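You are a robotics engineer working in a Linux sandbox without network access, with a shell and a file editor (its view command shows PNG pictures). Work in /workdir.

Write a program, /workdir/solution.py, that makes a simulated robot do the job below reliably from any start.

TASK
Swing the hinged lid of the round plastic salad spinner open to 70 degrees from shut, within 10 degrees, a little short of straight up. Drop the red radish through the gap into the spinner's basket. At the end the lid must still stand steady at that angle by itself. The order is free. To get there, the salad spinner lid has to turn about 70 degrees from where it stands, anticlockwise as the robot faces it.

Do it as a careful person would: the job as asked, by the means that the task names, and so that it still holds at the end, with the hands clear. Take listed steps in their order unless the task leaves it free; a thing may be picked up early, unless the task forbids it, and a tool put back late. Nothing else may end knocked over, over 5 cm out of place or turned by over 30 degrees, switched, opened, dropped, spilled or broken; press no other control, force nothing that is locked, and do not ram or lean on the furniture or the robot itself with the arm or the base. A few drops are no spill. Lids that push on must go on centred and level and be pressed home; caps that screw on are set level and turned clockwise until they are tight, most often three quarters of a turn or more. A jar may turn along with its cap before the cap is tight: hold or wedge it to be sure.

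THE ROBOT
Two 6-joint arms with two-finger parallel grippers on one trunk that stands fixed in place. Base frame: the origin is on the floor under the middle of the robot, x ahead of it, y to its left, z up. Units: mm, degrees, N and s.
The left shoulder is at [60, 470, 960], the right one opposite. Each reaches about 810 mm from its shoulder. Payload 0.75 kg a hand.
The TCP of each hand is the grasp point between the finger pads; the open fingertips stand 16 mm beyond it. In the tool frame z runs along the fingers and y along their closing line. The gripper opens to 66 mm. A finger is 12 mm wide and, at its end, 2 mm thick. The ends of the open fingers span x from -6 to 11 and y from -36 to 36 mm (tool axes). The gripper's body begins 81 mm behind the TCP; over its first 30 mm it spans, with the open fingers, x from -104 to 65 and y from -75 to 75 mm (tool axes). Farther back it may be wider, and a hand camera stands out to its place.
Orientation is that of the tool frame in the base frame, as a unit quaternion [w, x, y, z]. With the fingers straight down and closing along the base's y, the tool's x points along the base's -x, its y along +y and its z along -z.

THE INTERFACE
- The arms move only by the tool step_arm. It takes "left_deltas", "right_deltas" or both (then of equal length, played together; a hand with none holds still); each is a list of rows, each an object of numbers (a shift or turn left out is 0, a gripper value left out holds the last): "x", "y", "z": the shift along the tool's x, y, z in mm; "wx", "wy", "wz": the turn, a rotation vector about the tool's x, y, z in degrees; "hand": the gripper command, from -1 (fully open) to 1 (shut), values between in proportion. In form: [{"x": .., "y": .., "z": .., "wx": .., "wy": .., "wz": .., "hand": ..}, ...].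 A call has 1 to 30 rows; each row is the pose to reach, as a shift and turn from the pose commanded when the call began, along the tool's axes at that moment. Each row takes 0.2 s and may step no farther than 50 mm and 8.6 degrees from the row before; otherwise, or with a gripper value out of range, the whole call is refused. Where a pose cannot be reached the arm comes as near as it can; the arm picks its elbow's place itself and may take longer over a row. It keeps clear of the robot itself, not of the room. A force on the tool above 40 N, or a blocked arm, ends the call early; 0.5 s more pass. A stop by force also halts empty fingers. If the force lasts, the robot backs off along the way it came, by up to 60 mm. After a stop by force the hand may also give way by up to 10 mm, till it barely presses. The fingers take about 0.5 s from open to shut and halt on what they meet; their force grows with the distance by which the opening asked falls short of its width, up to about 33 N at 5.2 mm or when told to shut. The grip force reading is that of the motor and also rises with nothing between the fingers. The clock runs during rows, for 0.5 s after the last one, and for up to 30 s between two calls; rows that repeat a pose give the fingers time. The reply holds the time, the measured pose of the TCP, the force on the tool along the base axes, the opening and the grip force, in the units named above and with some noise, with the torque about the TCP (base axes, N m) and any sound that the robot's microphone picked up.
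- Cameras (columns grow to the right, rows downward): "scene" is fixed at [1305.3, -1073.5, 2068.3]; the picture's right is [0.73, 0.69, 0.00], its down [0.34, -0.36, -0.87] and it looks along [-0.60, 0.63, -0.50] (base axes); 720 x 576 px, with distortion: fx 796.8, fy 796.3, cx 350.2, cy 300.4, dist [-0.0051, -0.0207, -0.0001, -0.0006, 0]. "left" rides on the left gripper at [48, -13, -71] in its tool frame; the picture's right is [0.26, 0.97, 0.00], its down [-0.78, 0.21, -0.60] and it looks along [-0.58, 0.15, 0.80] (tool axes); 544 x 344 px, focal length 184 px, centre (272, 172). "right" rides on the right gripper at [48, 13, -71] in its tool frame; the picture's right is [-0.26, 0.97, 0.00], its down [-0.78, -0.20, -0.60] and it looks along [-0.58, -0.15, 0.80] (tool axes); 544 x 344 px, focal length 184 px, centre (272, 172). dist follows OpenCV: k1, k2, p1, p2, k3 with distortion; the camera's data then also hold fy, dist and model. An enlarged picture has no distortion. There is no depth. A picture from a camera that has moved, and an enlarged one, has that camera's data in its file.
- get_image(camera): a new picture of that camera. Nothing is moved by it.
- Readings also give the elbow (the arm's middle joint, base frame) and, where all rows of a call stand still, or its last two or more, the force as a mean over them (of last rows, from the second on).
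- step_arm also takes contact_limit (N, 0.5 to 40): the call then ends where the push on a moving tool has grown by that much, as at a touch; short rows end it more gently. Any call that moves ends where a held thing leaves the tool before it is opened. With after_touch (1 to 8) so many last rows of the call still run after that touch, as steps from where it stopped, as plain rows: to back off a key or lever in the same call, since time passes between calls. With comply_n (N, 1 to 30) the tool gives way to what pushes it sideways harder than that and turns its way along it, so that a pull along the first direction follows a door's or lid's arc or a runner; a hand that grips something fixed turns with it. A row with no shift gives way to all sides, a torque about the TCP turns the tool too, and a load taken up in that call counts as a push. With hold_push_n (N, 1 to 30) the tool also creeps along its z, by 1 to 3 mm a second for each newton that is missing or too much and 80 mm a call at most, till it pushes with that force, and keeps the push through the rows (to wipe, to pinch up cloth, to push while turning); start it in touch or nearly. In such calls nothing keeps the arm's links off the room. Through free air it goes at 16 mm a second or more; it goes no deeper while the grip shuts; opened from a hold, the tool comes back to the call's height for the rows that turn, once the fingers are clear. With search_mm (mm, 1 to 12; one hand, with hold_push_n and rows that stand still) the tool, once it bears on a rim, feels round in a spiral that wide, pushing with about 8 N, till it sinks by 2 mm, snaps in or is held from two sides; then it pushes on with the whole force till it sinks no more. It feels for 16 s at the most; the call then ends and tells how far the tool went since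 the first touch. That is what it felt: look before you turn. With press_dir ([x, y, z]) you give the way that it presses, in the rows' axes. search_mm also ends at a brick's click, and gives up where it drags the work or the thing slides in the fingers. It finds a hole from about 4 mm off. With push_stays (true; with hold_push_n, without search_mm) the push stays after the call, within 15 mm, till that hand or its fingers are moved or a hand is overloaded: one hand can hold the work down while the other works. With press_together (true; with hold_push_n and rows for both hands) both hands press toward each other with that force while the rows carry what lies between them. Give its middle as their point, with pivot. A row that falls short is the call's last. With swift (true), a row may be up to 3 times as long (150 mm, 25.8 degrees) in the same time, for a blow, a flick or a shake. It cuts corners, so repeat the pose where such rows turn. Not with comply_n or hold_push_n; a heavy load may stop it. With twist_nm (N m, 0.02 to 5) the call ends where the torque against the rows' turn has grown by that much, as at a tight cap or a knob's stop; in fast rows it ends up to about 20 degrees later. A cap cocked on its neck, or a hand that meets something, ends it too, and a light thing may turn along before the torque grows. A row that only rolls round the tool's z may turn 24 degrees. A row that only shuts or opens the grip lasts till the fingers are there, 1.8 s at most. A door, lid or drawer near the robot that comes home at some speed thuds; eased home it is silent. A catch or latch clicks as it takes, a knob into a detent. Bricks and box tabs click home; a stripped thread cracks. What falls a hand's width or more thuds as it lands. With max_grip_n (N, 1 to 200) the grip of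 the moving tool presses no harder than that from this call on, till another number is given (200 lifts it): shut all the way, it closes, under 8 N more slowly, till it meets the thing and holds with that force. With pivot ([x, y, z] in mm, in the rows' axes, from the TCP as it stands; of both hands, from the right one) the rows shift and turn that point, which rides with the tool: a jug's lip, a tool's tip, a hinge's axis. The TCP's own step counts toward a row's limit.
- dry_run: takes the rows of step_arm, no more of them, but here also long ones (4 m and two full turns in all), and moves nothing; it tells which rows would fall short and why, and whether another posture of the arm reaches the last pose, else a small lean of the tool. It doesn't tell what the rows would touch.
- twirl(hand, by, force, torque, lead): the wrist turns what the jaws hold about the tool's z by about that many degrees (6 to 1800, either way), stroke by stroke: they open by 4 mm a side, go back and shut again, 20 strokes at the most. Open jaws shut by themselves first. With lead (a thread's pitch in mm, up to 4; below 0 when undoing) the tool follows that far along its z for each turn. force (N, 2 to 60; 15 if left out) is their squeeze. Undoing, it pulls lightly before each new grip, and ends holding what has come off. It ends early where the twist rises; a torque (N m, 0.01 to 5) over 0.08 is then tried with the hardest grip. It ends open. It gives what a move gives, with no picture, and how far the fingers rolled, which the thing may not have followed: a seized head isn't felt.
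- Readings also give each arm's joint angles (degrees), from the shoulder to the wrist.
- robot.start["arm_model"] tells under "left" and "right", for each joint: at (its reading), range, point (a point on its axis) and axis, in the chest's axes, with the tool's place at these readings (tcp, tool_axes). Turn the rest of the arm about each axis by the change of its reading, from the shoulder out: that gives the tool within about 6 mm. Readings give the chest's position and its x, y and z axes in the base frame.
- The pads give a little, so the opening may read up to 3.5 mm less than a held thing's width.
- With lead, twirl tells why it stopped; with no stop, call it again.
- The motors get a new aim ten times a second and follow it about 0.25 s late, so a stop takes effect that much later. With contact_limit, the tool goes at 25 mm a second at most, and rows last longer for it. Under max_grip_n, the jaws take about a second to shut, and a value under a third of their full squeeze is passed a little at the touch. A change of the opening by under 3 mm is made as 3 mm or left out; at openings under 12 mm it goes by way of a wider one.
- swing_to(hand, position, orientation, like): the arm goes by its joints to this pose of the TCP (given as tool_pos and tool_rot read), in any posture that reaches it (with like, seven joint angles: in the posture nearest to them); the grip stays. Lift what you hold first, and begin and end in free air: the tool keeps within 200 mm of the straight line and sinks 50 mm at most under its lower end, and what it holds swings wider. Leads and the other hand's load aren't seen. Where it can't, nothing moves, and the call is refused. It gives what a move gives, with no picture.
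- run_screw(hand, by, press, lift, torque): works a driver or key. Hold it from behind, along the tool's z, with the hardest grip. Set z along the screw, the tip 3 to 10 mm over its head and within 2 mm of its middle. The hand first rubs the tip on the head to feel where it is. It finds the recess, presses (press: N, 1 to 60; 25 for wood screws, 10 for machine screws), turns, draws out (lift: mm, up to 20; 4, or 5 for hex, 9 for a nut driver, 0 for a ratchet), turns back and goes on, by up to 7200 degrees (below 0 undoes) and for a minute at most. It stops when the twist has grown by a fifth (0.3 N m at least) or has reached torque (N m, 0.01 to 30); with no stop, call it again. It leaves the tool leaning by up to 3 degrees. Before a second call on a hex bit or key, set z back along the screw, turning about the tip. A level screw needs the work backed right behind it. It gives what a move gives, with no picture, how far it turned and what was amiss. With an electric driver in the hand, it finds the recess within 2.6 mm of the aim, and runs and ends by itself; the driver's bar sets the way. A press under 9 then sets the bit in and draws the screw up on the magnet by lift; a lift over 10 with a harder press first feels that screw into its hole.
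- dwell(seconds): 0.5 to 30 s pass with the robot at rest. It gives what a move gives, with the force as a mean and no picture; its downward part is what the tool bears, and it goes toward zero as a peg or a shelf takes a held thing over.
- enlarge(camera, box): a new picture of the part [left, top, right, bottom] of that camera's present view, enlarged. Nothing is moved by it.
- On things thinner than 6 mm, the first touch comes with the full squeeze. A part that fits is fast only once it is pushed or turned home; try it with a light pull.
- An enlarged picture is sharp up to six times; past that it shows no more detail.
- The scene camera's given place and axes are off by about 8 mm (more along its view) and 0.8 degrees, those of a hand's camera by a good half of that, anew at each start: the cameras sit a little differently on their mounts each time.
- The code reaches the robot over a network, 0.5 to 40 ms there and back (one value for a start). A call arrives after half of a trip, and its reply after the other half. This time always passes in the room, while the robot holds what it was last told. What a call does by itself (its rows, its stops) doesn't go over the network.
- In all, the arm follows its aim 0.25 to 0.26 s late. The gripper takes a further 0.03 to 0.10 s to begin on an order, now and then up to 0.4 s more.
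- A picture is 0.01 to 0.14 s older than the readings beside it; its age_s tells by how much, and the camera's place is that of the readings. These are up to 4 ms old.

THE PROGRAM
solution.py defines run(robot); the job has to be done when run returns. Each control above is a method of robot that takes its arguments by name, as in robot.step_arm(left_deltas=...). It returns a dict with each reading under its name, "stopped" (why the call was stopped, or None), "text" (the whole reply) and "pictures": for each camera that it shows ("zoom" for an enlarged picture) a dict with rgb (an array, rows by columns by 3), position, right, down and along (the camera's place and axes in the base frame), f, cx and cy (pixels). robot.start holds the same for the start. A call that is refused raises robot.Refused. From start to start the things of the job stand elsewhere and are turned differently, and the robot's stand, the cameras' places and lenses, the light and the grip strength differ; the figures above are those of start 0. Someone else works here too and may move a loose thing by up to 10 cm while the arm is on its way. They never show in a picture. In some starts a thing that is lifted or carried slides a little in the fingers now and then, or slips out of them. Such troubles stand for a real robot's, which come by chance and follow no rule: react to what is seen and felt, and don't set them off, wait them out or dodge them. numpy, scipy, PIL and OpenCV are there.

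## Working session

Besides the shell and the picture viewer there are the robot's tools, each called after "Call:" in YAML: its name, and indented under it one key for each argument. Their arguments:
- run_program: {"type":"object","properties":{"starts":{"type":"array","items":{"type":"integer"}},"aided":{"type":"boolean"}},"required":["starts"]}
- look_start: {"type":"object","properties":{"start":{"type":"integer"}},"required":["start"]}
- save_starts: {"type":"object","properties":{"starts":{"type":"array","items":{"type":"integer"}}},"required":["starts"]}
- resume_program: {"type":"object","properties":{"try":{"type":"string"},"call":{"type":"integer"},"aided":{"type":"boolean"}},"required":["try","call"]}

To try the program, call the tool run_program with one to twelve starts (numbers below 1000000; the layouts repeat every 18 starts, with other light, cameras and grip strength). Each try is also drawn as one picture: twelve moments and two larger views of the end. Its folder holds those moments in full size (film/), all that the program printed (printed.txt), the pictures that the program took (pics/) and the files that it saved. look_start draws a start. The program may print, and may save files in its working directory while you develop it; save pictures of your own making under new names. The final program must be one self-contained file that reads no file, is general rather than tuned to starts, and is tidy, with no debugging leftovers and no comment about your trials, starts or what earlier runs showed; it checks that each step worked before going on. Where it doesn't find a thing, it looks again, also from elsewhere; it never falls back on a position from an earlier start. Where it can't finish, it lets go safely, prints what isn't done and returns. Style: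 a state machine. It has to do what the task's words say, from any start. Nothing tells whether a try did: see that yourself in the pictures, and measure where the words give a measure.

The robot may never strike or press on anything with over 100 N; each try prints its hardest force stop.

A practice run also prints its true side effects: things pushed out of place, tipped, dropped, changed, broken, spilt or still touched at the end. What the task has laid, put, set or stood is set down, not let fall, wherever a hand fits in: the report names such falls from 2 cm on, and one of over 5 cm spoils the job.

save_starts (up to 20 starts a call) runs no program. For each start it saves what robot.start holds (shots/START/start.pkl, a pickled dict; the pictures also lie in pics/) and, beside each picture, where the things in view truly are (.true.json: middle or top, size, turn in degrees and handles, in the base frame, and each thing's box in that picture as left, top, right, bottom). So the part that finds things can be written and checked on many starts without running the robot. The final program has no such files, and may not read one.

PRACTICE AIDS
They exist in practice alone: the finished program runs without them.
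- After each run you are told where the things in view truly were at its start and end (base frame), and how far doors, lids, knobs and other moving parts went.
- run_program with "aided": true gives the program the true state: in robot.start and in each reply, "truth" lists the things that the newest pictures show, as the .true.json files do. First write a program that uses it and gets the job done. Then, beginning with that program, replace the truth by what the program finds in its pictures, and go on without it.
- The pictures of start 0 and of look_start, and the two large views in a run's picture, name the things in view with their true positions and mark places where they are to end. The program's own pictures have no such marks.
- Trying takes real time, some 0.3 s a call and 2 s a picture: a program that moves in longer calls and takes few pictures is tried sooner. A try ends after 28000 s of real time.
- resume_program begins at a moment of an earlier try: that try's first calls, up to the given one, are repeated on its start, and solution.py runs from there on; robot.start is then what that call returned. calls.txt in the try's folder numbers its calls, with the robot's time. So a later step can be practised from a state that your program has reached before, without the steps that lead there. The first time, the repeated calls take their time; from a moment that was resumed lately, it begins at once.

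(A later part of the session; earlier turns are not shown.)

```bash
cd /workdir/dev; cat build.sh; wc -l src/*; cat src/a_head.py src/b_chain.py src/c_vision.py
```

```text
#!/bin/sh
cd /workdir/dev && cat src/a_head.py src/b_chain.py src/c_vision.py src/d_arm.py src/e_plan.py > core.py && cat core.py "$@" > ../solution.py
  171 src/a_head.py
   55 src/b_chain.py
  331 src/c_vision.py
  189 src/d_arm.py
  139 src/e_plan.py
  369 src/f_job.py
 1254 total
"""Swing the salad spinner's lid open to 70 degrees and drop the radish into its basket.

Lengths are in mm and angles in degrees, in the robot's base frame unless said otherwise.
"""
import itertools
from collections import Counter
from contextlib import suppress
from dataclasses import dataclass, replace

import cv2
import numpy as np
from scipy import ndimage
from scipy.optimize import differential_evolution, least_squares
from scipy.signal import fftconvolve
from scipy.spatial.transform import Rotation

X, Y, Z = np.eye(3)

LID_AIM = 73.0                  # within 70 +- 10, on the side where the lid's weight pulls less
LID_LOW, LID_HIGH = 67.0, 78.0  # measured angles that count as done
RADISH_RADIUS = 14.6
TIP = 16.0                      # the fingertips stand this far beyond the TCP
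PAD_X = 2.5                     # the middle of the finger pads along the tool's x
FULL_OPENING = 66.0
HELD = np.array([PAD_X, 0.0, 5.0])  # where the radish's middle belongs in the tool frame
GOOD_MATCH = 0.55               # share of the lid's outline that has to be found in a picture


class Trouble(Exception):
    """A step did not work out; the text says what was seen or felt."""


class Halt(Trouble):
    """The robot ended a move early."""


# ---------------------------------------------------------------- geometry

def unit(v):
    v = np.asarray(v, float)
    return v / np.linalg.norm(v, axis=-1, keepdims=True)


def turn(axis, degrees):
    """Rotation matrix (or a stack of them) about a unit axis."""
    a = np.radians(np.asarray(degrees, float))[..., None, None]
    k = np.array([[0, -axis[2], axis[1]], [axis[2], 0, -axis[0]], [-axis[1], axis[0], 0]])
    return np.eye(3) + np.sin(a) * k + (1 - np.cos(a)) * (k @ k)


def from_rotvec(degrees):
    return Rotation.from_rotvec(degrees, degrees=True).as_matrix()


def to_rotvec(matrix):
    return Rotation.from_matrix(matrix).as_rotvec(degrees=True)


def tool_axes(heading, tilt, roll=0.0):
    """Fingers leaning by tilt from straight down toward heading, then rolled about themselves."""
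    return turn(Z, heading) @ turn(Y, -tilt) @ np.diag([-1.0, 1.0, -1.0]) @ turn(Z, roll)


def bearing(v):
    return np.degrees(np.arctan2(v[1], v[0]))


def corners(low, high):
    return np.array(list(itertools.product(*zip(low, high))), float)


def ring(radius, height, count=48):
    a = np.arange(count) * 2 * np.pi / count
    return np.c_[radius * np.cos(a), radius * np.sin(a), np.full(count, height)]


def box_skin(low, high, spacing=12.0):
    """Points on the surface of a box."""
    axes = [np.linspace(a, b, int(np.ceil((b - a) / spacing)) + 1) for a, b in zip(low, high)]
    points = np.array(list(itertools.product(*axes)))
    return points[((points == low) | (points == high)).any(1)]


def beyond(*excess):
    """Signed distance to a solid, from how far a point lies beyond each of its faces."""
    excess = np.array(np.broadcast_arrays(*excess))
    return np.linalg.norm(np.maximum(excess, 0), axis=0) + np.minimum(excess.max(0), 0)


def box_distance(points, low, high):
    return beyond(*np.moveaxis(np.maximum(np.subtract(low, points), points - high), -1, 0))


# ---------------------------------------------------------------- the spinner and the hand

@dataclass(frozen=True)
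class Spinner:
    """Pose of the spinner. Its own frame starts under the bowl, with y from the tab to the hinge."""
    foot: np.ndarray
    yaw: float = 0.0
    angle: float = 0.0

    RADIUS = 118.0
    RIM = 121.0
    TOP = 136.0
    FLOOR = 14.0
    HINGE = np.array([0.0, 127.0, 126.0])
    TAB = ((-17.5, -141.0, 124.0), (17.5, -110.0, 132.0))
    LID_BLOCK = ((-16.0, 110.0, 122.0), (16.0, 132.5, 130.5))
    BOWL_BLOCK = ((-19.0, 112.0, 91.0), (19.0, 135.0, 115.5))

    @property
    def axes(self):
        return turn(Z, self.yaw)

    @property
    def lid_axes(self):
        return self.axes @ turn(-X, self.angle)

    def on_bowl(self, points):
        return self.foot + np.asarray(points, float) @ self.axes.T

    def on_lid(self, points):
        """Where points of the lid, given as they lie when it is shut, are now."""
        return self.on_bowl(self.HINGE) + (points - self.HINGE) @ self.lid_axes.T

    def surrounds(self, point):
        return np.linalg.norm((point - self.foot)[:2]) < 92

    def green_parts(self):
        """Corners of the convex green parts: disc, tab and the two halves of the hinge."""
        disc = np.vstack([ring(116.0, 122.0), ring(117.7, 125.0), ring(117.7, 131.0), ring(112.7, self.TOP)])
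        return [self.on_lid(disc), self.on_lid(corners(*self.TAB)),
                self.on_lid(corners(*self.LID_BLOCK)), self.on_bowl(corners(*self.BOWL_BLOCK))]

    def distance(self, points, tab=True):
        """Signed distance from points to the bowl with its basket, the lid and the crank."""
        p = (points - self.foot) @ self.axes
        r, z = np.hypot(p[..., 0], p[..., 1]), p[..., 2]
        rise = np.clip(z / self.RIM, 0, 1)
        outer, inner = 100 + 16 * rise, 84 + 14 * rise
        q = self.HINGE + (points - self.on_bowl(self.HINGE)) @ self.lid_axes
        lid_r, lid_z = np.hypot(q[..., 0], q[..., 1]), q[..., 2]
        parts = [beyond(np.maximum(r - outer, inner - r), z - self.RIM),
                 beyond(r - outer, z - self.FLOOR),
                 beyond(lid_r - self.RADIUS, np.maximum(lid_z - self.TOP, self.RIM - lid_z)),
                 beyond(lid_r - 74, np.maximum(lid_z - self.TOP - 62, self.TOP - lid_z)),
                 box_distance(p, (-22, 110, 88), (22, 137, 134))]
        if tab:
            parts.append(box_distance(q, *self.TAB))
        return np.min(parts, axis=0)


def finger_skin(opening):
    """Points on both fingers, in the tool frame."""
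    points = []
    for back in (0, 4, 8, 13, 18, 24, 31, 39, 48, 57, 66):
        inner, outer = opening / 2 + 0.11 * back, opening / 2 + min(2 + 0.42 * back, 26)
        for across, y, side in itertools.product((-1, 0, 1), (inner, outer), (-1, 1)):
            points.append((PAD_X + across * (5 + 0.34 * back), side * y, TIP - back))
    return np.array(points)


def body_skin(side):
    """Points on the gripper's rail, motor, camera housings and wrist, in the tool frame."""
    camera_y = -13 if side == "left" else 13
    boxes = [((-20, -60, -72), (24, 60, -56)), ((-20, -76, -98), (24, 76, -72)),
             ((-42, -30, -135), (32, 30, -98)), ((-112, -24, -140), (-42, 24, -95)),
             ((24, camera_y - 12, -97), (65, camera_y + 12, -68))]
    wrist = [ring(42, z, 12) for z in range(-230, -130, 20)]
    return np.vstack([box_skin(*box, spacing=16) for box in boxes] + wrist)


# ---------------------------------------------------------------- kinematics

class Chain:
    """Waist, shoulder, elbow and three wrist joints of one arm, from the robot's own model."""

    def __init__(self, start, side):
        model = start["arm_model"][side]
        chest, chest_axes = np.array(start["chest position"]), np.array(start["chest axes"])
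        self.used = [i for i, axis in enumerate(model["axis"]) if np.any(axis)]
        self.axis = unit(np.array(model["axis"])[self.used] @ chest_axes)
        self.point = np.array(model["point"])[self.used] @ chest_axes + chest
        self.home = np.array(model["at"])[self.used]
        self.tcp = np.array(model["tcp"]) @ chest_axes + chest
        self.tool = Rotation.from_matrix((np.array(model["tool_axes"]) @ chest_axes).T).as_matrix()
        self.shoulder = self.point[1]
        self.wrist_in_tool = (self.point[4] - self.tcp) @ self.tool
        self.low, self.high = (np.array(model["range"])[self.used] + [6, -6]).T
        # A stretched elbow magnifies joint friction in the force reading, and a straight wrist stalls.
        self.low[2], self.low[4] = 36.0, 18.0

    def forward(self, joints):
        """TCP, tool axes, elbow and wrist for one set of joint angles or a stack of them."""
        joints = np.asarray(joints, float)
        axes, shift, places = np.eye(3), np.zeros(3), []
        for i, (axis, point) in enumerate(zip(self.axis, self.point)):
            places.append(axes @ point + shift)
            axes = axes @ turn(axis, joints[..., i] - self.home[i])
            shift = places[-1] - axes @ point
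        return axes @ self.tcp + shift, axes @ self.tool, places[2], places[4]

    def inverse(self, tcp, axes):
        """Joint angles for a tool pose, elbow up and wrist bent forward; None if out of range."""
        upper, fore = self.point[2] - self.shoulder, self.point[4] - self.point[2]
        to_wrist = tcp + axes @ self.wrist_in_tool - self.shoulder
        a, b, c = (np.linalg.norm(v) for v in (upper, fore, to_wrist))
        if not abs(a - b) < c < a + b:
            return None
        outward = np.cross(self.axis[1], Z)
        upper_pitch, fore_pitch = (np.degrees(np.arctan2(v[2], v @ outward)) for v in (upper, fore))
        pitch = np.degrees(np.arcsin(to_wrist[2] / c) + np.arccos((a * a + c * c - b * b) / (2 * a * c)))
        bend = np.degrees(np.arccos((c * c - a * a - b * b) / (2 * a * b)))
        change = [(bearing(to_wrist) - bearing(outward)) * self.axis[0][2],
                  upper_pitch - pitch, bend - (upper_pitch - fore_pitch)]
        arm = turn(self.axis[0], change[0]) @ turn(self.axis[1], change[1]) @ turn(self.axis[2], change[2])
        unbend = turn(self.axis[4], self.home[4])
        basis = np.c_[self.axis[3], self.axis[4], np.cross(self.axis[3], self.axis[4])]
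        m = basis.T @ arm.T @ axes @ self.tool.T @ unbend @ basis
        sense = np.sign(self.axis[3] @ unbend.T @ self.axis[5])
        change += [np.degrees(np.arctan2(m[1, 0], -m[2, 0])),
                   np.degrees(np.arccos(np.clip(m[0, 0], -1, 1))) - self.home[4],
                   np.degrees(np.arctan2(m[0, 1], m[0, 2])) * sense]
        joints = self.home + change
        return joints if np.all((joints >= self.low) & (joints <= self.high)) else None


# ---------------------------------------------------------------- pictures

@dataclass(frozen=True)
class View:
    """A picture and its camera. A hand camera's direction is in doubt by a turn about pivot."""
    rgb: np.ndarray
    position: np.ndarray
    axes: np.ndarray
    focal: np.ndarray
    centre: np.ndarray
    radial: tuple
    pivot: np.ndarray
    blind: tuple = ()

    @classmethod
    def of(cls, picture):
        position = np.array(picture["position"], float)
        return cls(np.asarray(picture["rgb"], np.float32), position,
                   np.array([picture["right"], picture["down"], picture["along"]], float),
                   np.array([picture["f"], picture.get("fy", picture["f"])], float),
                   np.array([picture["cx"], picture["cy"]], float) - 0.5,
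                   tuple(picture.get("dist", (0, 0))[:2]), position)

    def turned(self, rotation):
        return replace(self, position=self.pivot + rotation @ (self.position - self.pivot),
                       axes=self.axes @ rotation.T)

    def depth(self, points):
        return (points - self.position) @ self.axes[2]

    def stretch(self, flat):
        r2 = np.minimum((flat ** 2).sum(-1, keepdims=True), 1.0)
        return 1 + self.radial[0] * r2 + self.radial[1] * r2 ** 2

    def project(self, points):
        q = (points - self.position) @ self.axes.T
        flat = q[..., :2] / np.maximum(q[..., 2:], 5.0)
        return flat * self.stretch(flat) * self.focal + self.centre

    def rays(self, pixels):
        flat = (np.asarray(pixels, float) - self.centre) / self.focal
        flat = flat / self.stretch(flat)
        return unit(flat @ self.axes[:2] + self.axes[2])

    def shows(self, pixels, border=4):
        """Which pixels lie in the picture and are not covered by the hand's own fingers."""
        ok = ((pixels >= border) & (pixels < np.array(self.rgb.shape[1::-1]) - border)).all(-1)
        for polygon in self.blind:
            ok &= hull_distance(pixels, polygon) > border
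        return ok


def hull_of(pixels):
    return cv2.convexHull(pixels.astype(np.float32), returnPoints=False)[:, 0]


def hull_distance(pixels, cloud):
    """How far pixels lie outside the convex hull of a cloud of pixels; negative inside."""
    hull = cloud[hull_of(cloud)]
    edge = np.roll(hull, -1, 0) - hull
    normal = edge[:, ::-1] * [1, -1] / np.maximum(np.linalg.norm(edge, axis=1, keepdims=True), 1e-9)
    return (pixels @ normal.T - (hull * normal).sum(1)).max(-1)


def sample(image, pixels):
    u, v = np.moveaxis(pixels.astype(np.float32), -1, 0)
    return cv2.remap(image, u, v, cv2.INTER_LINEAR, borderMode=cv2.BORDER_REPLICATE)


def greenness(rgb):
    return np.log(rgb + 8.0) @ np.array([-2.0, 3.0, -1.0], np.float32)


def redness(rgb):
    return np.log(rgb + 8.0) @ np.array([1.0, -1.8, 0.8], np.float32)


def green_mask(view):
    rgb = cv2.GaussianBlur(view.rgb, (0, 0), 1.0)
    return ((greenness(rgb) > 0.5) & (rgb[..., 1] > 0.96 * rgb[..., 0])).astype(np.uint8)


def outlines(mask, least_area):
    found, _ = cv2.findContours(mask, cv2.RETR_EXTERNAL, cv2.CHAIN_APPROX_NONE)
    found = sorted(found, key=cv2.contourArea, reverse=True)
    return [c[:, 0].astype(float) for c in found if cv2.contourArea(c) >= least_area]


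# ---------------------------------------------------------------- seeing the spinner

def silhouette(view, spinner):
    """Visible samples of the green outline: corner indices, share between them, pixel, normal."""
    samples, clouds, first = [], [], 0
    for number, part in enumerate(spinner.green_parts()):
        ahead = np.flatnonzero(view.depth(part) > 15)
        if len(ahead) >= 4:
            pixels = view.project(part)
            clouds.append((number, pixels[ahead]))
            hull = ahead[hull_of(pixels[ahead])]
            for a, b in zip(hull, np.roll(hull, -1)):
                edge = pixels[b] - pixels[a]
                length = np.hypot(*edge)
                count = int(np.clip(length / (2.5 if number else 5.0), 1, 12)) if length > 1 else 0
                for t in (np.arange(count) + 0.5) / max(count, 1):
                    samples.append((number, first + a, first + b, t, *(pixels[a] + t * edge),
                                    edge[1] / length, -edge[0] / length))
        first += len(part)
    samples = np.array(samples).reshape(-1, 8)
    keep = view.shows(samples[:, 4:6])
    for number, cloud in clouds:
        keep &= (samples[:, 0] == number) | (hull_distance(samples[:, 4:6], cloud) > 2)
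    samples = samples[keep]
    return samples[:, 1:3].astype(int), samples[:, 3:4], samples[:, 4:6], samples[:, 6:8]


def green_edges(image, pixels, normals, reach):
    """Along each normal, the offset at which green ends, and whether there is such an edge."""
    offsets = np.arange(-reach - 3, reach + 3.1, 0.5)
    colours = sample(image, pixels[:, None] + normals[:, None] * offsets[:, None])
    green = greenness(colours)
    inside, outside = green[:, :-12], green[:, 12:]
    step = np.linalg.norm(colours[:, 7:-5] - colours[:, 5:-7], axis=2)
    strength = np.sqrt(step) * np.clip(inside - outside, 0, 0.6) * (inside > 0.15) * (outside < 0.65)
    return offsets[6:-6][strength.argmax(1)], strength.max(1) > 0.5


def fit_spinner(view, guess, doubt, reaches=(24, 16, 10, 6, 4, 3)):
    """Fit the green outline. doubt is the spread of x, y, z, yaw, lid angle and the camera's turn.

    Returns the spinner, the turn found for the camera and the share of the outline that matches.
    """
    image = cv2.GaussianBlur(view.rgb, (0, 0), 0.7)
    doubt = np.array([*doubt[:5], *[doubt[5]] * 3], float)

    def unpack(state):
        change = state * doubt
        return (Spinner(guess.foot + change[:3], guess.yaw + change[3], guess.angle + change[4]),
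                from_rotvec(change[5:]))

    def misfit(state, ends, share, edges, normals, scale):
        spinner, rotation = unpack(state)
        pixels = view.turned(rotation).project(np.vstack(spinner.green_parts()))
        off = ((pixels[ends[:, 0]] * (1 - share) + pixels[ends[:, 1]] * share - edges) * normals).sum(1)
        return np.r_[np.sign(off) * np.sqrt(np.log1p((off / scale) ** 2)) * 0.7, state]

    state = np.zeros(8)
    for reach in (*reaches, None):
        spinner, rotation = unpack(state)
        ends, share, pixels, normals = silhouette(view.turned(rotation), spinner)
        if len(pixels) < 25:
            return guess, np.eye(3), 0.0
        offsets, found = green_edges(image, pixels, normals, reach or 3)
        if reach is None or found.sum() < 15:
            return spinner, rotation, float(np.mean(found & (np.abs(offsets) <= 1.5)))
        edges = pixels + normals * offsets[:, None]
        state = least_squares(misfit, state, max_nfev=15, args=(
            ends[found], share[found], edges[found], normals[found], reach / 4)).x


def outline_score(view, mask, spinner, gap):
    """How much greener it is just inside a supposed outline than just outside."""
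    _, _, pixels, normals = silhouette(view, spinner)
    if len(pixels) < 25:
        return 0.0
    inside, outside = (sample(mask, (pixels + side * gap * normals)[None])[0] for side in (-1, 1))
    return float(np.sum(inside * (1 - outside)) / (len(pixels) + 20))


def circle_through(points):
    """The circle that most of the plane points lie on: middle, radius and their number."""
    rng = np.random.default_rng(0)
    best = (None, 0.0, 0)
    for _ in range(300):
        trio = points[rng.choice(len(points), 3, replace=False)]
        solution = np.linalg.lstsq(np.c_[2 * trio, np.ones(3)], (trio ** 2).sum(1), rcond=None)[0]
        distances = np.linalg.norm(points - solution[:2], axis=1)
        radius = np.linalg.norm(trio[0] - solution[:2])
        votes = np.sum(np.abs(distances - radius) < 0.04 * radius)
        if votes > best[2] and 0.6 < radius / Spinner.RADIUS < 1.6:
            best = (solution[:2], radius, votes)
    return best


def find_shut_spinner(view, level, turn_doubt):
    """Look for the level green disc, whose size gives its distance. level is a rough height for it."""
    mask = green_mask(view)
    best = (None, np.eye(3), 0.0)
    for outline in outlines(mask, 600)[:4]:
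        rays = view.rays(outline[view.shows(outline)])
        rays = rays[rays[:, 2] < -0.1]
        if len(rays) < 40:
            continue
        middle, radius, votes = circle_through((rays * ((level - view.position[2]) / rays[:, 2:]))[:, :2])
        if votes < 30:
            continue
        lid = view.position + np.r_[middle, level - view.position[2]] * Spinner.RADIUS / radius
        if not (200 < lid[0] < 900 and abs(lid[1]) < 700 and abs(lid[2] - level) < 300):
            continue
        round_fit = fit_spinner(view, Spinner(lid - (Spinner.TOP - 6) * Z), (30, 30, 30, 0.01, 0.01, turn_doubt))
        turned = view.turned(round_fit[1])
        yaws = [replace(round_fit[0], yaw=yaw) for yaw in range(-60, 61, 3)]
        guess = max(yaws, key=lambda s: outline_score(turned, mask.astype(np.float32), s, 2.5))
        spinner, rotation, match = fit_spinner(turned, guess, (15, 15, 15, 5, 0.01, turn_doubt), (6, 4, 3))
        if match > best[2]:
            best = (spinner, rotation @ round_fit[1], match)
    return best


def refind_spinner(view, spinner, doubt):
    """Fit a spinner seen before. If that fails, try other lid angles and other places near by."""
    best = fit_spinner(view, spinner, doubt, (34, 24, 16, 10, 6, 4, 3) if doubt[0] > 10 else (14, 9, 6, 4, 3))
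    if best[2] >= GOOD_MATCH:
        return best
    mask = green_mask(view).astype(np.float32)
    swung = [replace(spinner, angle=angle) for angle in range(0, 102, 2)]
    shifted = [replace(spinner, foot=spinner.foot + [dx, dy, 0])
               for dx, dy in itertools.product(range(-120, 121, 20), repeat=2)]
    for guesses, wider in ((swung, (0, 0, 0, 0, 6, 0)), (shifted, (15, 15, 0, 12, 0, 0))):
        for guess in sorted(guesses, key=lambda s: -outline_score(view, mask, s, 8))[:2]:
            fit = fit_spinner(view, guess, np.maximum(doubt, wider))
            if fit[2] > max(best[2] + 0.05, GOOD_MATCH + 0.1):
                best = fit
    return best


def find_hub(view, spinner):
    """Where the spokes of the basket's floor meet, seen from above the basket; or None."""
    steps = np.arange(-170.0, 171.0)
    floor = spinner.foot + np.stack(np.broadcast_arrays(steps, steps[:, None], Spinner.FLOOR), axis=-1)
    pixels = view.project(floor)
    top_view = cv2.GaussianBlur(sample(view.rgb.mean(2), pixels), (0, 0), 1.0)
    slope = cv2.Sobel(top_view, cv2.CV_32F, 1, 0) + 1j * cv2.Sobel(top_view, cv2.CV_32F, 0, 1)
    weight = view.shows(pixels) * np.abs(slope) ** 2 / (np.abs(slope) ** 2 + 100)
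    around = (steps + 1j * steps[:, None])[95:-95, 95:-95]
    spokes = (np.abs(around) > 12) & (np.abs(around) < 75)
    score = np.mean([fftconvolve(weight * np.exp(1j * k * np.angle(slope)),
                                 spokes * np.exp(-1j * k * np.angle(1j * around)), mode="same").real
                     for k in (2, 4, 6, 8, 10)], axis=0) / spokes.sum()
    best = np.unravel_index(score.argmax(), score.shape)
    return floor[best] if score[best] > 0.09 else None


# ---------------------------------------------------------------- seeing the radish

@dataclass(frozen=True)
class Sighting:
    """A red ball: from where and in which direction it is seen, and how far off its size puts it."""
    origin: np.ndarray
    ray: np.ndarray
    distance: float
    spread: float

    @property
    def place(self):
        return self.origin + self.distance * self.ray

    def at_level(self, level, doubt):
        """Its place if it lies at about this height; None if its size speaks against that."""
        if self.ray[2] > -0.15:
            return None
        distance, spread = (level - self.origin[2]) / self.ray[2], doubt / -self.ray[2]
        if abs(distance - self.distance) > 3 * np.hypot(spread, self.spread):
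            return None
        return self.origin + self.ray * np.average([distance, self.distance], weights=[spread ** -2, self.spread ** -2])


def red_balls(view):
    """All round red patches of a picture, each taken for a ball of the radish's size."""
    red = redness(cv2.GaussianBlur(view.rgb, (0, 0), 0.8))
    mask = ndimage.binary_opening(red > 0.62, np.ones((2, 2))).astype(np.uint8)
    sightings = []
    for outline in outlines(mask, 8)[:25]:
        body = cv2.fillConvexPoly(np.zeros_like(mask), outline[hull_of(outline)].astype(np.int32), 1)
        if mask[body > 0].mean() < 0.7 or np.percentile(red[body > 0], 75) < 0.85:
            continue
        rim = outlines(body, 0)[0]
        open_rim = view.shows(rim, 2)
        if open_rim.mean() < 0.3:
            continue
        rays = view.rays(rim)
        middle = unit(rays.mean(0))
        across = unit(np.cross(middle, view.axes[0]))
        basis = np.array([across, np.cross(middle, across)])
        for _ in range(3):
            flat = rays[open_rim] @ basis.T - middle @ basis.T
            radius, phase = np.linalg.norm(flat, axis=1), np.arctan2(flat[:, 1], flat[:, 0])
            terms = np.c_[np.ones(len(phase)), np.cos(phase), np.sin(phase), np.cos(2 * phase), np.sin(2 * phase)]
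            prior = np.diag([0, 0.1, 0.1, 1, 1]) * np.sqrt(len(phase)) * (0.08 + 0.8 * (1 - open_rim.mean()))
            shape = np.linalg.lstsq(np.r_[terms, prior], np.r_[radius, np.zeros(5)], rcond=None)[0]
            middle = unit(middle + shape[1:3] @ basis)
        pixel = 1 / view.focal[0] * (middle @ view.axes[2]) ** 1.5
        flattening = np.hypot(*shape[3:]) / shape[0]
        if flattening > 0.2 + 0.5 * pixel / shape[0] or np.std(terms @ shape - radius) > 0.06 * shape[0] + 0.5 * pixel:
            continue
        size = shape[0] * (1 + min(flattening, 0.06)) + 0.2 * pixel
        spread = 0.02 + 0.5 * pixel / size + 0.1 * (1 - open_rim.mean())
        sightings.append(Sighting(view.position, middle, RADISH_RADIUS / size, spread * RADISH_RADIUS / size))
    return sightings


# ---------------------------------------------------------------- seeing the fingers

class Mount:
    """Finds how far a hand camera sits off its stated place, from the edges of the open fingers."""

    EDGE = np.array([[10.9, 57.2, -14.0], [7.5, 33.3, TIP], [-2.5, 33.3, TIP], [-14.3, 36.7, -14.0]])

    def __init__(self):
        self.offset = np.zeros(3)
        self.edges = [self.EDGE[i:i + 2] * [1, side, 1] for side in (-1, 1) for i in range(3)]
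        self.evidence = [0.0] * len(self.edges)

    def learn(self, view):
        """Add one more picture, its camera given in the tool frame."""
        smooth = cv2.GaussianBlur(np.log(view.rgb + 20), (0, 0), 1.2)
        du, dv = cv2.Sobel(smooth, cv2.CV_32F, 1, 0), cv2.Sobel(smooth, cv2.CV_32F, 0, 1)
        for i, ends in enumerate(self.edges):
            u, v = unit(np.diff(view.project(ends), axis=0)[0])
            across, along = (np.linalg.norm(d, axis=2) for d in (du * v - dv * u, du * u + dv * v))
            self.evidence[i] = self.evidence[i] + np.sqrt(np.maximum(across - along, 0))
        offset = np.zeros(3)
        for spans, step in (((20, 14, 24), 1.2), ((1.5, 1.5, 1.5), 0.25)):
            trials = offset + list(itertools.product(*(np.arange(-span, span + 0.01, step) for span in spans)))
            score = 0
            for (a, b), evidence in zip(self.edges, self.evidence):
                pixels = view.project(np.linspace(a, b, 12)[1:-1] - trials[:, None])
                score = score + np.sqrt(ndimage.map_coordinates(evidence, pixels.T[::-1], order=1).mean(0))
            offset = trials[np.argmax(score)]
        self.offset = offset
```

```bash
cd /workdir/dev; cat src/d_arm.py src/e_plan.py
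```

```text
# ---------------------------------------------------------------- moving an arm

class Room:
    """What the arms must keep off: counter, spinner, the wall behind and the lamps above."""

    HEADROOM = 620.0
    DEPTH = 820.0

    def __init__(self, spinner, litter=25.0):
        self.spinner = spinner
        self.litter = litter    # all but the fingers also keep above small things on the counter
        self.counter = spinner.foot[2]

    def distance(self, points, floor=0.0):
        return np.min([self.spinner.distance(points), points[..., 2] - self.counter - floor,
                       self.counter + self.HEADROOM - points[..., 2], self.DEPTH - points[..., 0]], axis=0)


class Arm:
    """One arm with its hand and camera. Poses are true ones; skew turns read tool axes into them."""

    def __init__(self, robot, side):
        self.robot, self.side = robot, side
        self.chain = Chain(robot.start, side)
        self.fingers, self.body = finger_skin(FULL_OPENING), body_skin(side)
        self.mount = Mount()
        self.skew = np.eye(3)
        self.take(robot.start)
        self.rest = self.joints
        self.aim = self.joints - np.mean(self.play(self.joints), axis=0)
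        self.view_from(robot.start["pictures"][side])

    def take(self, reply):
        w, x, y, z = reply[f"{self.side}_tool_rot"]
        self.read_axes = Rotation.from_quat([x, y, z, w]).as_matrix()
        self.tcp = np.array(reply[f"{self.side}_tool_pos"], float)
        self.joints = np.array(reply[f"{self.side}_joint angles"], float)[self.chain.used]
        self.opening = reply[f"{self.side}_gripper_width"]

    @property
    def axes(self):
        return self.skew @ self.read_axes

    @property
    def holds_radish(self):
        return 18 < self.opening < 36

    def solve(self, tcp, axes):
        return self.chain.inverse(tcp, self.skew.T @ axes)

    def look(self):
        return self.view_from(self.robot.get_image(camera=self.side)["pictures"][self.side])

    def view_from(self, picture):
        view = View.of(picture)
        in_tool = replace(view, position=(view.position - self.tcp) @ self.read_axes,
                          axes=view.axes @ self.read_axes)
        if self.opening > FULL_OPENING - 1:
            self.mount.learn(in_tool)
        in_tool = replace(in_tool, position=in_tool.position + self.mount.offset)
        fingers, (height, width) = finger_skin(self.opening), view.rgb.shape[:2]
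        blind = tuple(np.vstack([in_tool.project(fingers[fingers[:, 1] * side >= 0]), corner])
                      for side, corner in ((-1, (0, height)), (1, (width, height))))
        return replace(view, position=self.tcp + self.axes @ in_tool.position,
                       axes=in_tool.axes @ self.axes.T, pivot=self.tcp, blind=blind)

    def play(self, joints):
        """Reading minus command of each joint after a move up and after a move down its scale."""
        lever = np.linalg.norm((self.chain.forward(joints)[3] - self.chain.shoulder)[:2]) / 500 - 1
        return (np.array([-0.15, 0.0 + 1.2 * lever, -0.5, -0.2, -0.3, -0.1]),
                np.array([0.15, 2.3 + 3.0 * lever, 0.5, 0.2, 0.3, 0.1]))

    def send(self, aims, hands=(), **limits):
        """One call of the robot: a row for each set of joint commands."""
        origin, frame = self.chain.forward(self.aim)[:2]
        tcps, axes = self.chain.forward(aims)[:2]
        deltas = np.c_[(tcps - origin) @ frame, to_rotvec(frame.T @ axes)]
        rows = [dict(zip(("x", "y", "z", "wx", "wy", "wz"), map(float, row))) for row in deltas]
        for row, hand in zip(rows, hands):
            row["hand"] = float(hand)
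        reply = self.robot.step_arm(**{f"{self.side}_deltas": rows}, **limits)
        self.take(reply)
        if reply["stopped"]:
            self.aim = self.joints
            raise Halt(reply["stopped"])
        low, high = self.play(self.joints)
        self.aim = self.joints - np.clip(self.joints - aims[-1], low - 1.0, high + 1.0)

    def follow(self, path, boldness=0.9):
        """Run through joint sets, one a row, leading each joint by its play."""
        lag, before, aims = self.joints - self.aim, self.joints, []
        for joints in path:
            low, high = self.play(joints)
            low, high = (low + high) / 2 + np.array([[-1], [1]]) * boldness * (high - low) / 2
            wanted = np.where(joints - before > 0.08, np.minimum(lag, low),
                              np.where(joints - before < -0.08, np.maximum(lag, high), lag))
            if len(path) > 3:
                wanted = np.clip(wanted, low - 0.5, high + 0.5)
            lag = lag + np.clip(wanted - lag, -1.3, 1.3)
            aims.append(joints - lag)
            before = np.where(np.abs(joints - before) > 0.08, joints, before)
        aims.append(path[-1] - wanted)
        for first in range(0, len(aims), 30):
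            self.send(np.array(aims[first:first + 30]))

    def spaced(self, waypoints, step):
        """Joint sets along straight joint moves, at most step mm and 5 degrees of the tool apart."""
        path = []
        for a, b in zip(waypoints, waypoints[1:]):
            tcps, axes = self.chain.forward(np.linspace(a, b, 11))[:2]
            shift = np.linalg.norm(np.diff(tcps, axis=0), axis=1).max()
            swing = np.linalg.norm(to_rotvec(axes[1:] @ axes[:-1].transpose(0, 2, 1)), axis=1).max()
            count = int(np.ceil(10 * max(shift / step, swing / 5, np.abs(b - a).max() / 70, 0.01)))
            path += list(np.linspace(a, b, count + 1)[1:])
        return path

    def slide(self, poses, step=10.0, boldness=0.9):
        """Move through nearby tool poses."""
        waypoints = [self.solve(*pose) for pose in poses]
        if any(joints is None for joints in waypoints):
            raise Trouble(f"a pose lies out of the {self.side} arm's reach")
        self.follow(self.spaced([self.joints, *waypoints], step), boldness)

    def settle(self, tcp, axes, tolerance=1.5):
        """Go to a nearby pose and correct until the readings agree with it."""
        for boldness in (0.9, 0.75, 0.6, 0.5, 0.4):
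            self.slide([(tcp, axes)], 8.0, boldness)
            if np.linalg.norm(self.tcp - tcp) < tolerance:
                break

    def back_off(self, distance):
        """Draw the hand back along its fingers, as far as it can go that way."""
        poses = [(self.tcp - back * self.axes[:, 2], self.axes) for back in np.linspace(0, distance, 5)[1:]]
        poses = list(itertools.takewhile(lambda pose: self.solve(*pose) is not None, poses))
        if poses:
            self.slide(poses)

    def clearances(self, joints, room):
        """Least distance from the room, over a stack of joint sets: of the open fingers, and of all else."""
        tcps, axes, elbows, _ = self.chain.forward(np.atleast_2d(joints))
        to_base = (self.skew @ axes).transpose(0, 2, 1)
        fingers, body = (skin @ to_base + tcps[:, None] for skin in (self.fingers, self.body))
        wrists = tcps + self.chain.wrist_in_tool @ to_base
        own_base = beyond(np.linalg.norm((body - self.chain.shoulder)[..., :2], axis=-1) - 110,
                          body[..., 2] - self.chain.shoulder[2] - 120)
        forearm = room.distance(np.linspace(elbows, wrists, 9)) - 36
        return room.distance(fingers).min(), min(room.distance(body, room.litter).min(), forearm.min(), own_base.min())

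    def clearance(self, joints, room):
        return min(self.clearances(joints, room))

    def routes(self, goal):
        """Ways to far joint angles, direct or by one or two other postures, the shortest first."""
        start, rng = self.joints, np.random.default_rng(0)
        yield [start, goal]
        detours = np.array([12, 20, 20, 20, 20, 20]) * rng.normal(size=(900, 2, 6)) * rng.uniform(0.3, 1.6, (900, 1, 1))
        detours[::2, 1] = detours[::2, 0]
        vias = start + np.sort(rng.uniform(size=(900, 2, 1)), axis=1) * (goal - start) + detours
        vias = vias[np.all((vias > self.chain.low) & (vias < self.chain.high), axis=(1, 2))]
        routes = np.array([[start, *via, goal] for via in vias])
        tcps = self.chain.forward(routes)[0]
        lengths = sum(weight * np.linalg.norm(np.diff(places, axis=1), axis=2).sum(1)
                      for weight, places in ((1, tcps), (2, routes)))
        yield from (list(route) for route in routes[np.argsort(lengths)])

    def travel(self, goal, room, margin=30.0):
        """Go to far joint angles by a way that keeps off the room."""
        ends = [self.clearance(joints, room) - 3 for joints in (self.joints, goal)]
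        for route in self.routes(goal):
            path = self.spaced(route, 25.0)
            rows = np.arange(len(path))
            need = np.minimum(margin, np.minimum(ends[0] + 4 * rows, ends[1] + 4 * rows[::-1]))
            if all(self.clearance(path[i], room) >= need[i] for i in np.argsort(rows % 5)):
                return self.follow(path)
        raise Trouble(f"no free way for the {self.side} arm")

    def park(self, room):
        if np.abs(self.joints - self.rest).max() > 5:
            self.travel(self.rest, room)

    def shut(self):
        self.send(np.array([self.aim] * 4), [1.0], max_grip_n=20)

    def release(self):
        """Open the fingers, the first part of the way slowly."""
        hands = np.linspace(1 - 2 * self.opening / FULL_OPENING, -1.0, 5)[1:]
        self.send(np.array([self.aim] * 5), np.clip(hands, -1, 1))


# ---------------------------------------------------------------- planning

BENT_ELBOW = 44.0
DROP_MARGIN = 12.0


def solve_all(arm, poses, elbow=BENT_ELBOW):
    """Joint angles for each pose, or None unless the arm reaches them all with ease."""
    joints = []
    for pose in poses:
        joints.append(arm.solve(*pose))
        if joints[-1] is None or joints[-1][2] < elbow:
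            return None
    return np.array(joints)


def holding_pose(place, axes, back=0.0):
    return place - axes @ (HELD + back * Z), axes


def viewpoints(arm, room, target, views, roll=0.0, aside=0.1):
    """Postures that show the target past the fingers, for (tilt, distance, swing) in turn."""
    for tilt, distance, swing in views:
        axes = tool_axes(bearing(target - arm.chain.shoulder) + swing, tilt, roll)
        joints = solve_all(arm, [(target - distance * axes @ unit([-aside, 0, 1]), axes)])
        if joints is not None and arm.clearance(joints, room) > 40:
            yield joints[0]


@dataclass(frozen=True)
class Hook:
    """The open hand astride the lid's edge, its lower finger under the tab; given for the shut lid."""
    tcp: np.ndarray
    axes: np.ndarray
    gap: float   # by how many degrees the hand has to sink till its upper finger bears on the lid

    def pose(self, spinner, angle, below=0.0, back=0.0):
        lid = replace(spinner, angle=angle)
        return lid.on_lid(self.tcp - below * Z - back * self.axes[:, 2]), lid.lid_axes @ self.axes

    def angle_of(self, spinner, tcp):
        now, shut = ((tcp - spinner.on_bowl(Spinner.HINGE)) @ spinner.axes, self.tcp - Spinner.HINGE)
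        return np.degrees(np.arctan2(now[2], -now[1]) - np.arctan2(shut[2], -shut[1]))


def plan_hook(arm, spinner):
    """The hook that keeps best off the bowl while the arm can follow the lid all the way."""
    shut = Spinner(np.zeros(3))
    angles = np.linspace(min(spinner.angle, LID_LOW - 9) - 3, max(spinner.angle, LID_HIGH), 7)
    best, best_score = None, -np.inf
    for heading, tilt, roll, tip in itertools.product(range(-18, 40, 3), (70, 80, 90), (-120, -105),
                                                      ((2, -131), (-1, -132.5), (-4, -134))):
        axes = tool_axes(heading, tilt, roll)
        lower = arm.fingers[:, 1] * axes[2, 1] < 0
        tcp = np.r_[tip, 0] - axes @ [PAD_X, -np.sign(axes[2, 1]) * FULL_OPENING / 2, TIP]
        fingers = arm.fingers @ axes.T + tcp
        under_tab = lower & (np.abs(fingers[:, 0]) < 19) & (fingers[:, 1] > Spinner.TAB[0][1] - 1)
        rise = (Spinner.TAB[0][2] - fingers[under_tab, 2].max()) * Z
        tcp, fingers, upper = tcp + rise, fingers + rise, fingers[~lower] + rise
        gap = np.degrees(np.min((upper[:, 2] - Spinner.TOP) / (Spinner.HINGE[1] - upper[:, 1])))
        hook = Hook(tcp, axes, gap)
        joints = solve_all(arm, [hook.pose(spinner, spinner.angle, 10, 70),
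                                 *(hook.pose(spinner, angle) for angle in angles)], BENT_ELBOW - 6)
        if joints is None or np.abs(np.diff(joints[1:], axis=0)).max() > 40:
            continue
        room = min(min(shut.distance(fingers - sink * Z, tab=False).min(),
                       shut.distance(arm.body @ axes.T + tcp - sink * Z).min() - 3) for sink in (0, 10))
        elbow = joints[:, 2].min()
        score = min(room, 11) + 0.3 * min(elbow, 54) + min(elbow, BENT_ELBOW) + 0.3 * tip[0] - 0.02 * abs(tilt - 80)
        if room > 3 and score > best_score:
            best, best_score = hook, score
    if best is None:
        raise Trouble("the lid's tab is out of reach")
    return best


def plan_grasp(arm, spinner, place, tight=False):
    """Tool axes for taking the radish from the counter, as upright as reach and bowl allow; or None.

    A tight plan lets the arm stretch farther and the hand lean closer to the counter.
    """
    room = Room(spinner, litter=0.0) if tight else Room(spinner)
    outward = np.r_[(place - spinner.foot)[:2], 0]
    place = spinner.foot + unit(outward) * max(np.linalg.norm(outward), Spinner.RADIUS + 2) + RADISH_RADIUS * Z
    options = itertools.product(range(0, 51, 5), range(-105, 106, 15), range(-90, 91, 15))
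    for tilt, swing, roll in sorted(options, key=lambda o: abs(o[0] - 10) + 0.3 * abs(o[1]) + 0.4 * abs(o[2])):
        axes = tool_axes(bearing(place - arm.chain.shoulder) + swing, tilt, roll)
        poses = [holding_pose(place, axes, back) for back in (0, 70)]
        joints = solve_all(arm, poses, BENT_ELBOW + (-6 if tight else 8 - tilt / 5))
        if joints is None:
            continue
        fingers, others = arm.clearances(joints, room)
        off_bowl = spinner.distance(arm.fingers @ axes.T + poses[0][0]).min()
        if fingers > 0 and others > 12 and off_bowl > min(0.4 * spinner.distance(place), 13):
            return axes
    return None


def plan_handover(arms, spinner):
    """A place on the counter close in front of the spinner where both hands can take the radish."""
    places = [spinner.foot + turn(Z, around) @ [230, 0, RADISH_RADIUS] for around in range(190, 251, 10)]
    places.sort(key=lambda place: max(np.linalg.norm(place - arm.chain.shoulder) for arm in arms))
    for place in places:
        if all(plan_grasp(arm, spinner, place) is not None for arm in arms):
            return place
    raise Trouble("no place on the counter that both hands reach")


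def plan_drop(arm, spinner):
    """A low place near the basket's middle that the hand reaches along its fingers through the gap.

    Returns that place in the spinner's frame, the tool axes and the length of the way in.
    """
    room = Room(spinner)

    def unpack(choice):
        axes = tool_axes(*choice[3:])
        return choice[:3], axes, max((Spinner.RIM + 40 - choice[2]) / -axes[2, 2], 30)

    def shortfall(choice):
        spot, axes, way = unpack(choice)
        joints = [arm.solve(*holding_pose(spinner.on_bowl(spot), axes, back)) for back in np.linspace(0, way, 5)]
        if any(posture is None for posture in joints):
            return 200.0
        joints = np.array(joints)
        return max(DROP_MARGIN - arm.clearance(joints, room), 0) + max(BENT_ELBOW - joints[:, 2].min(), 0)

    def cost(choice):
        x, y, height = choice[:3]
        return np.hypot(x + 8, y) + 0.2 * height + 0.4 * max(height - 70, 0) + 15 * shortfall(choice)

    toward = bearing(spinner.foot - arm.chain.shoulder)
    bounds = [(-45, 45), (-45, 45), (38, 160), (toward - 10, toward + 70), (10, 60), (-35, 35)]
    best = differential_evolution(cost, bounds, maxiter=60, popsize=8, seed=0, polish=False).x
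    if shortfall(best) > 2:
        raise Trouble("the basket is out of reach")
    return unpack(best)
```

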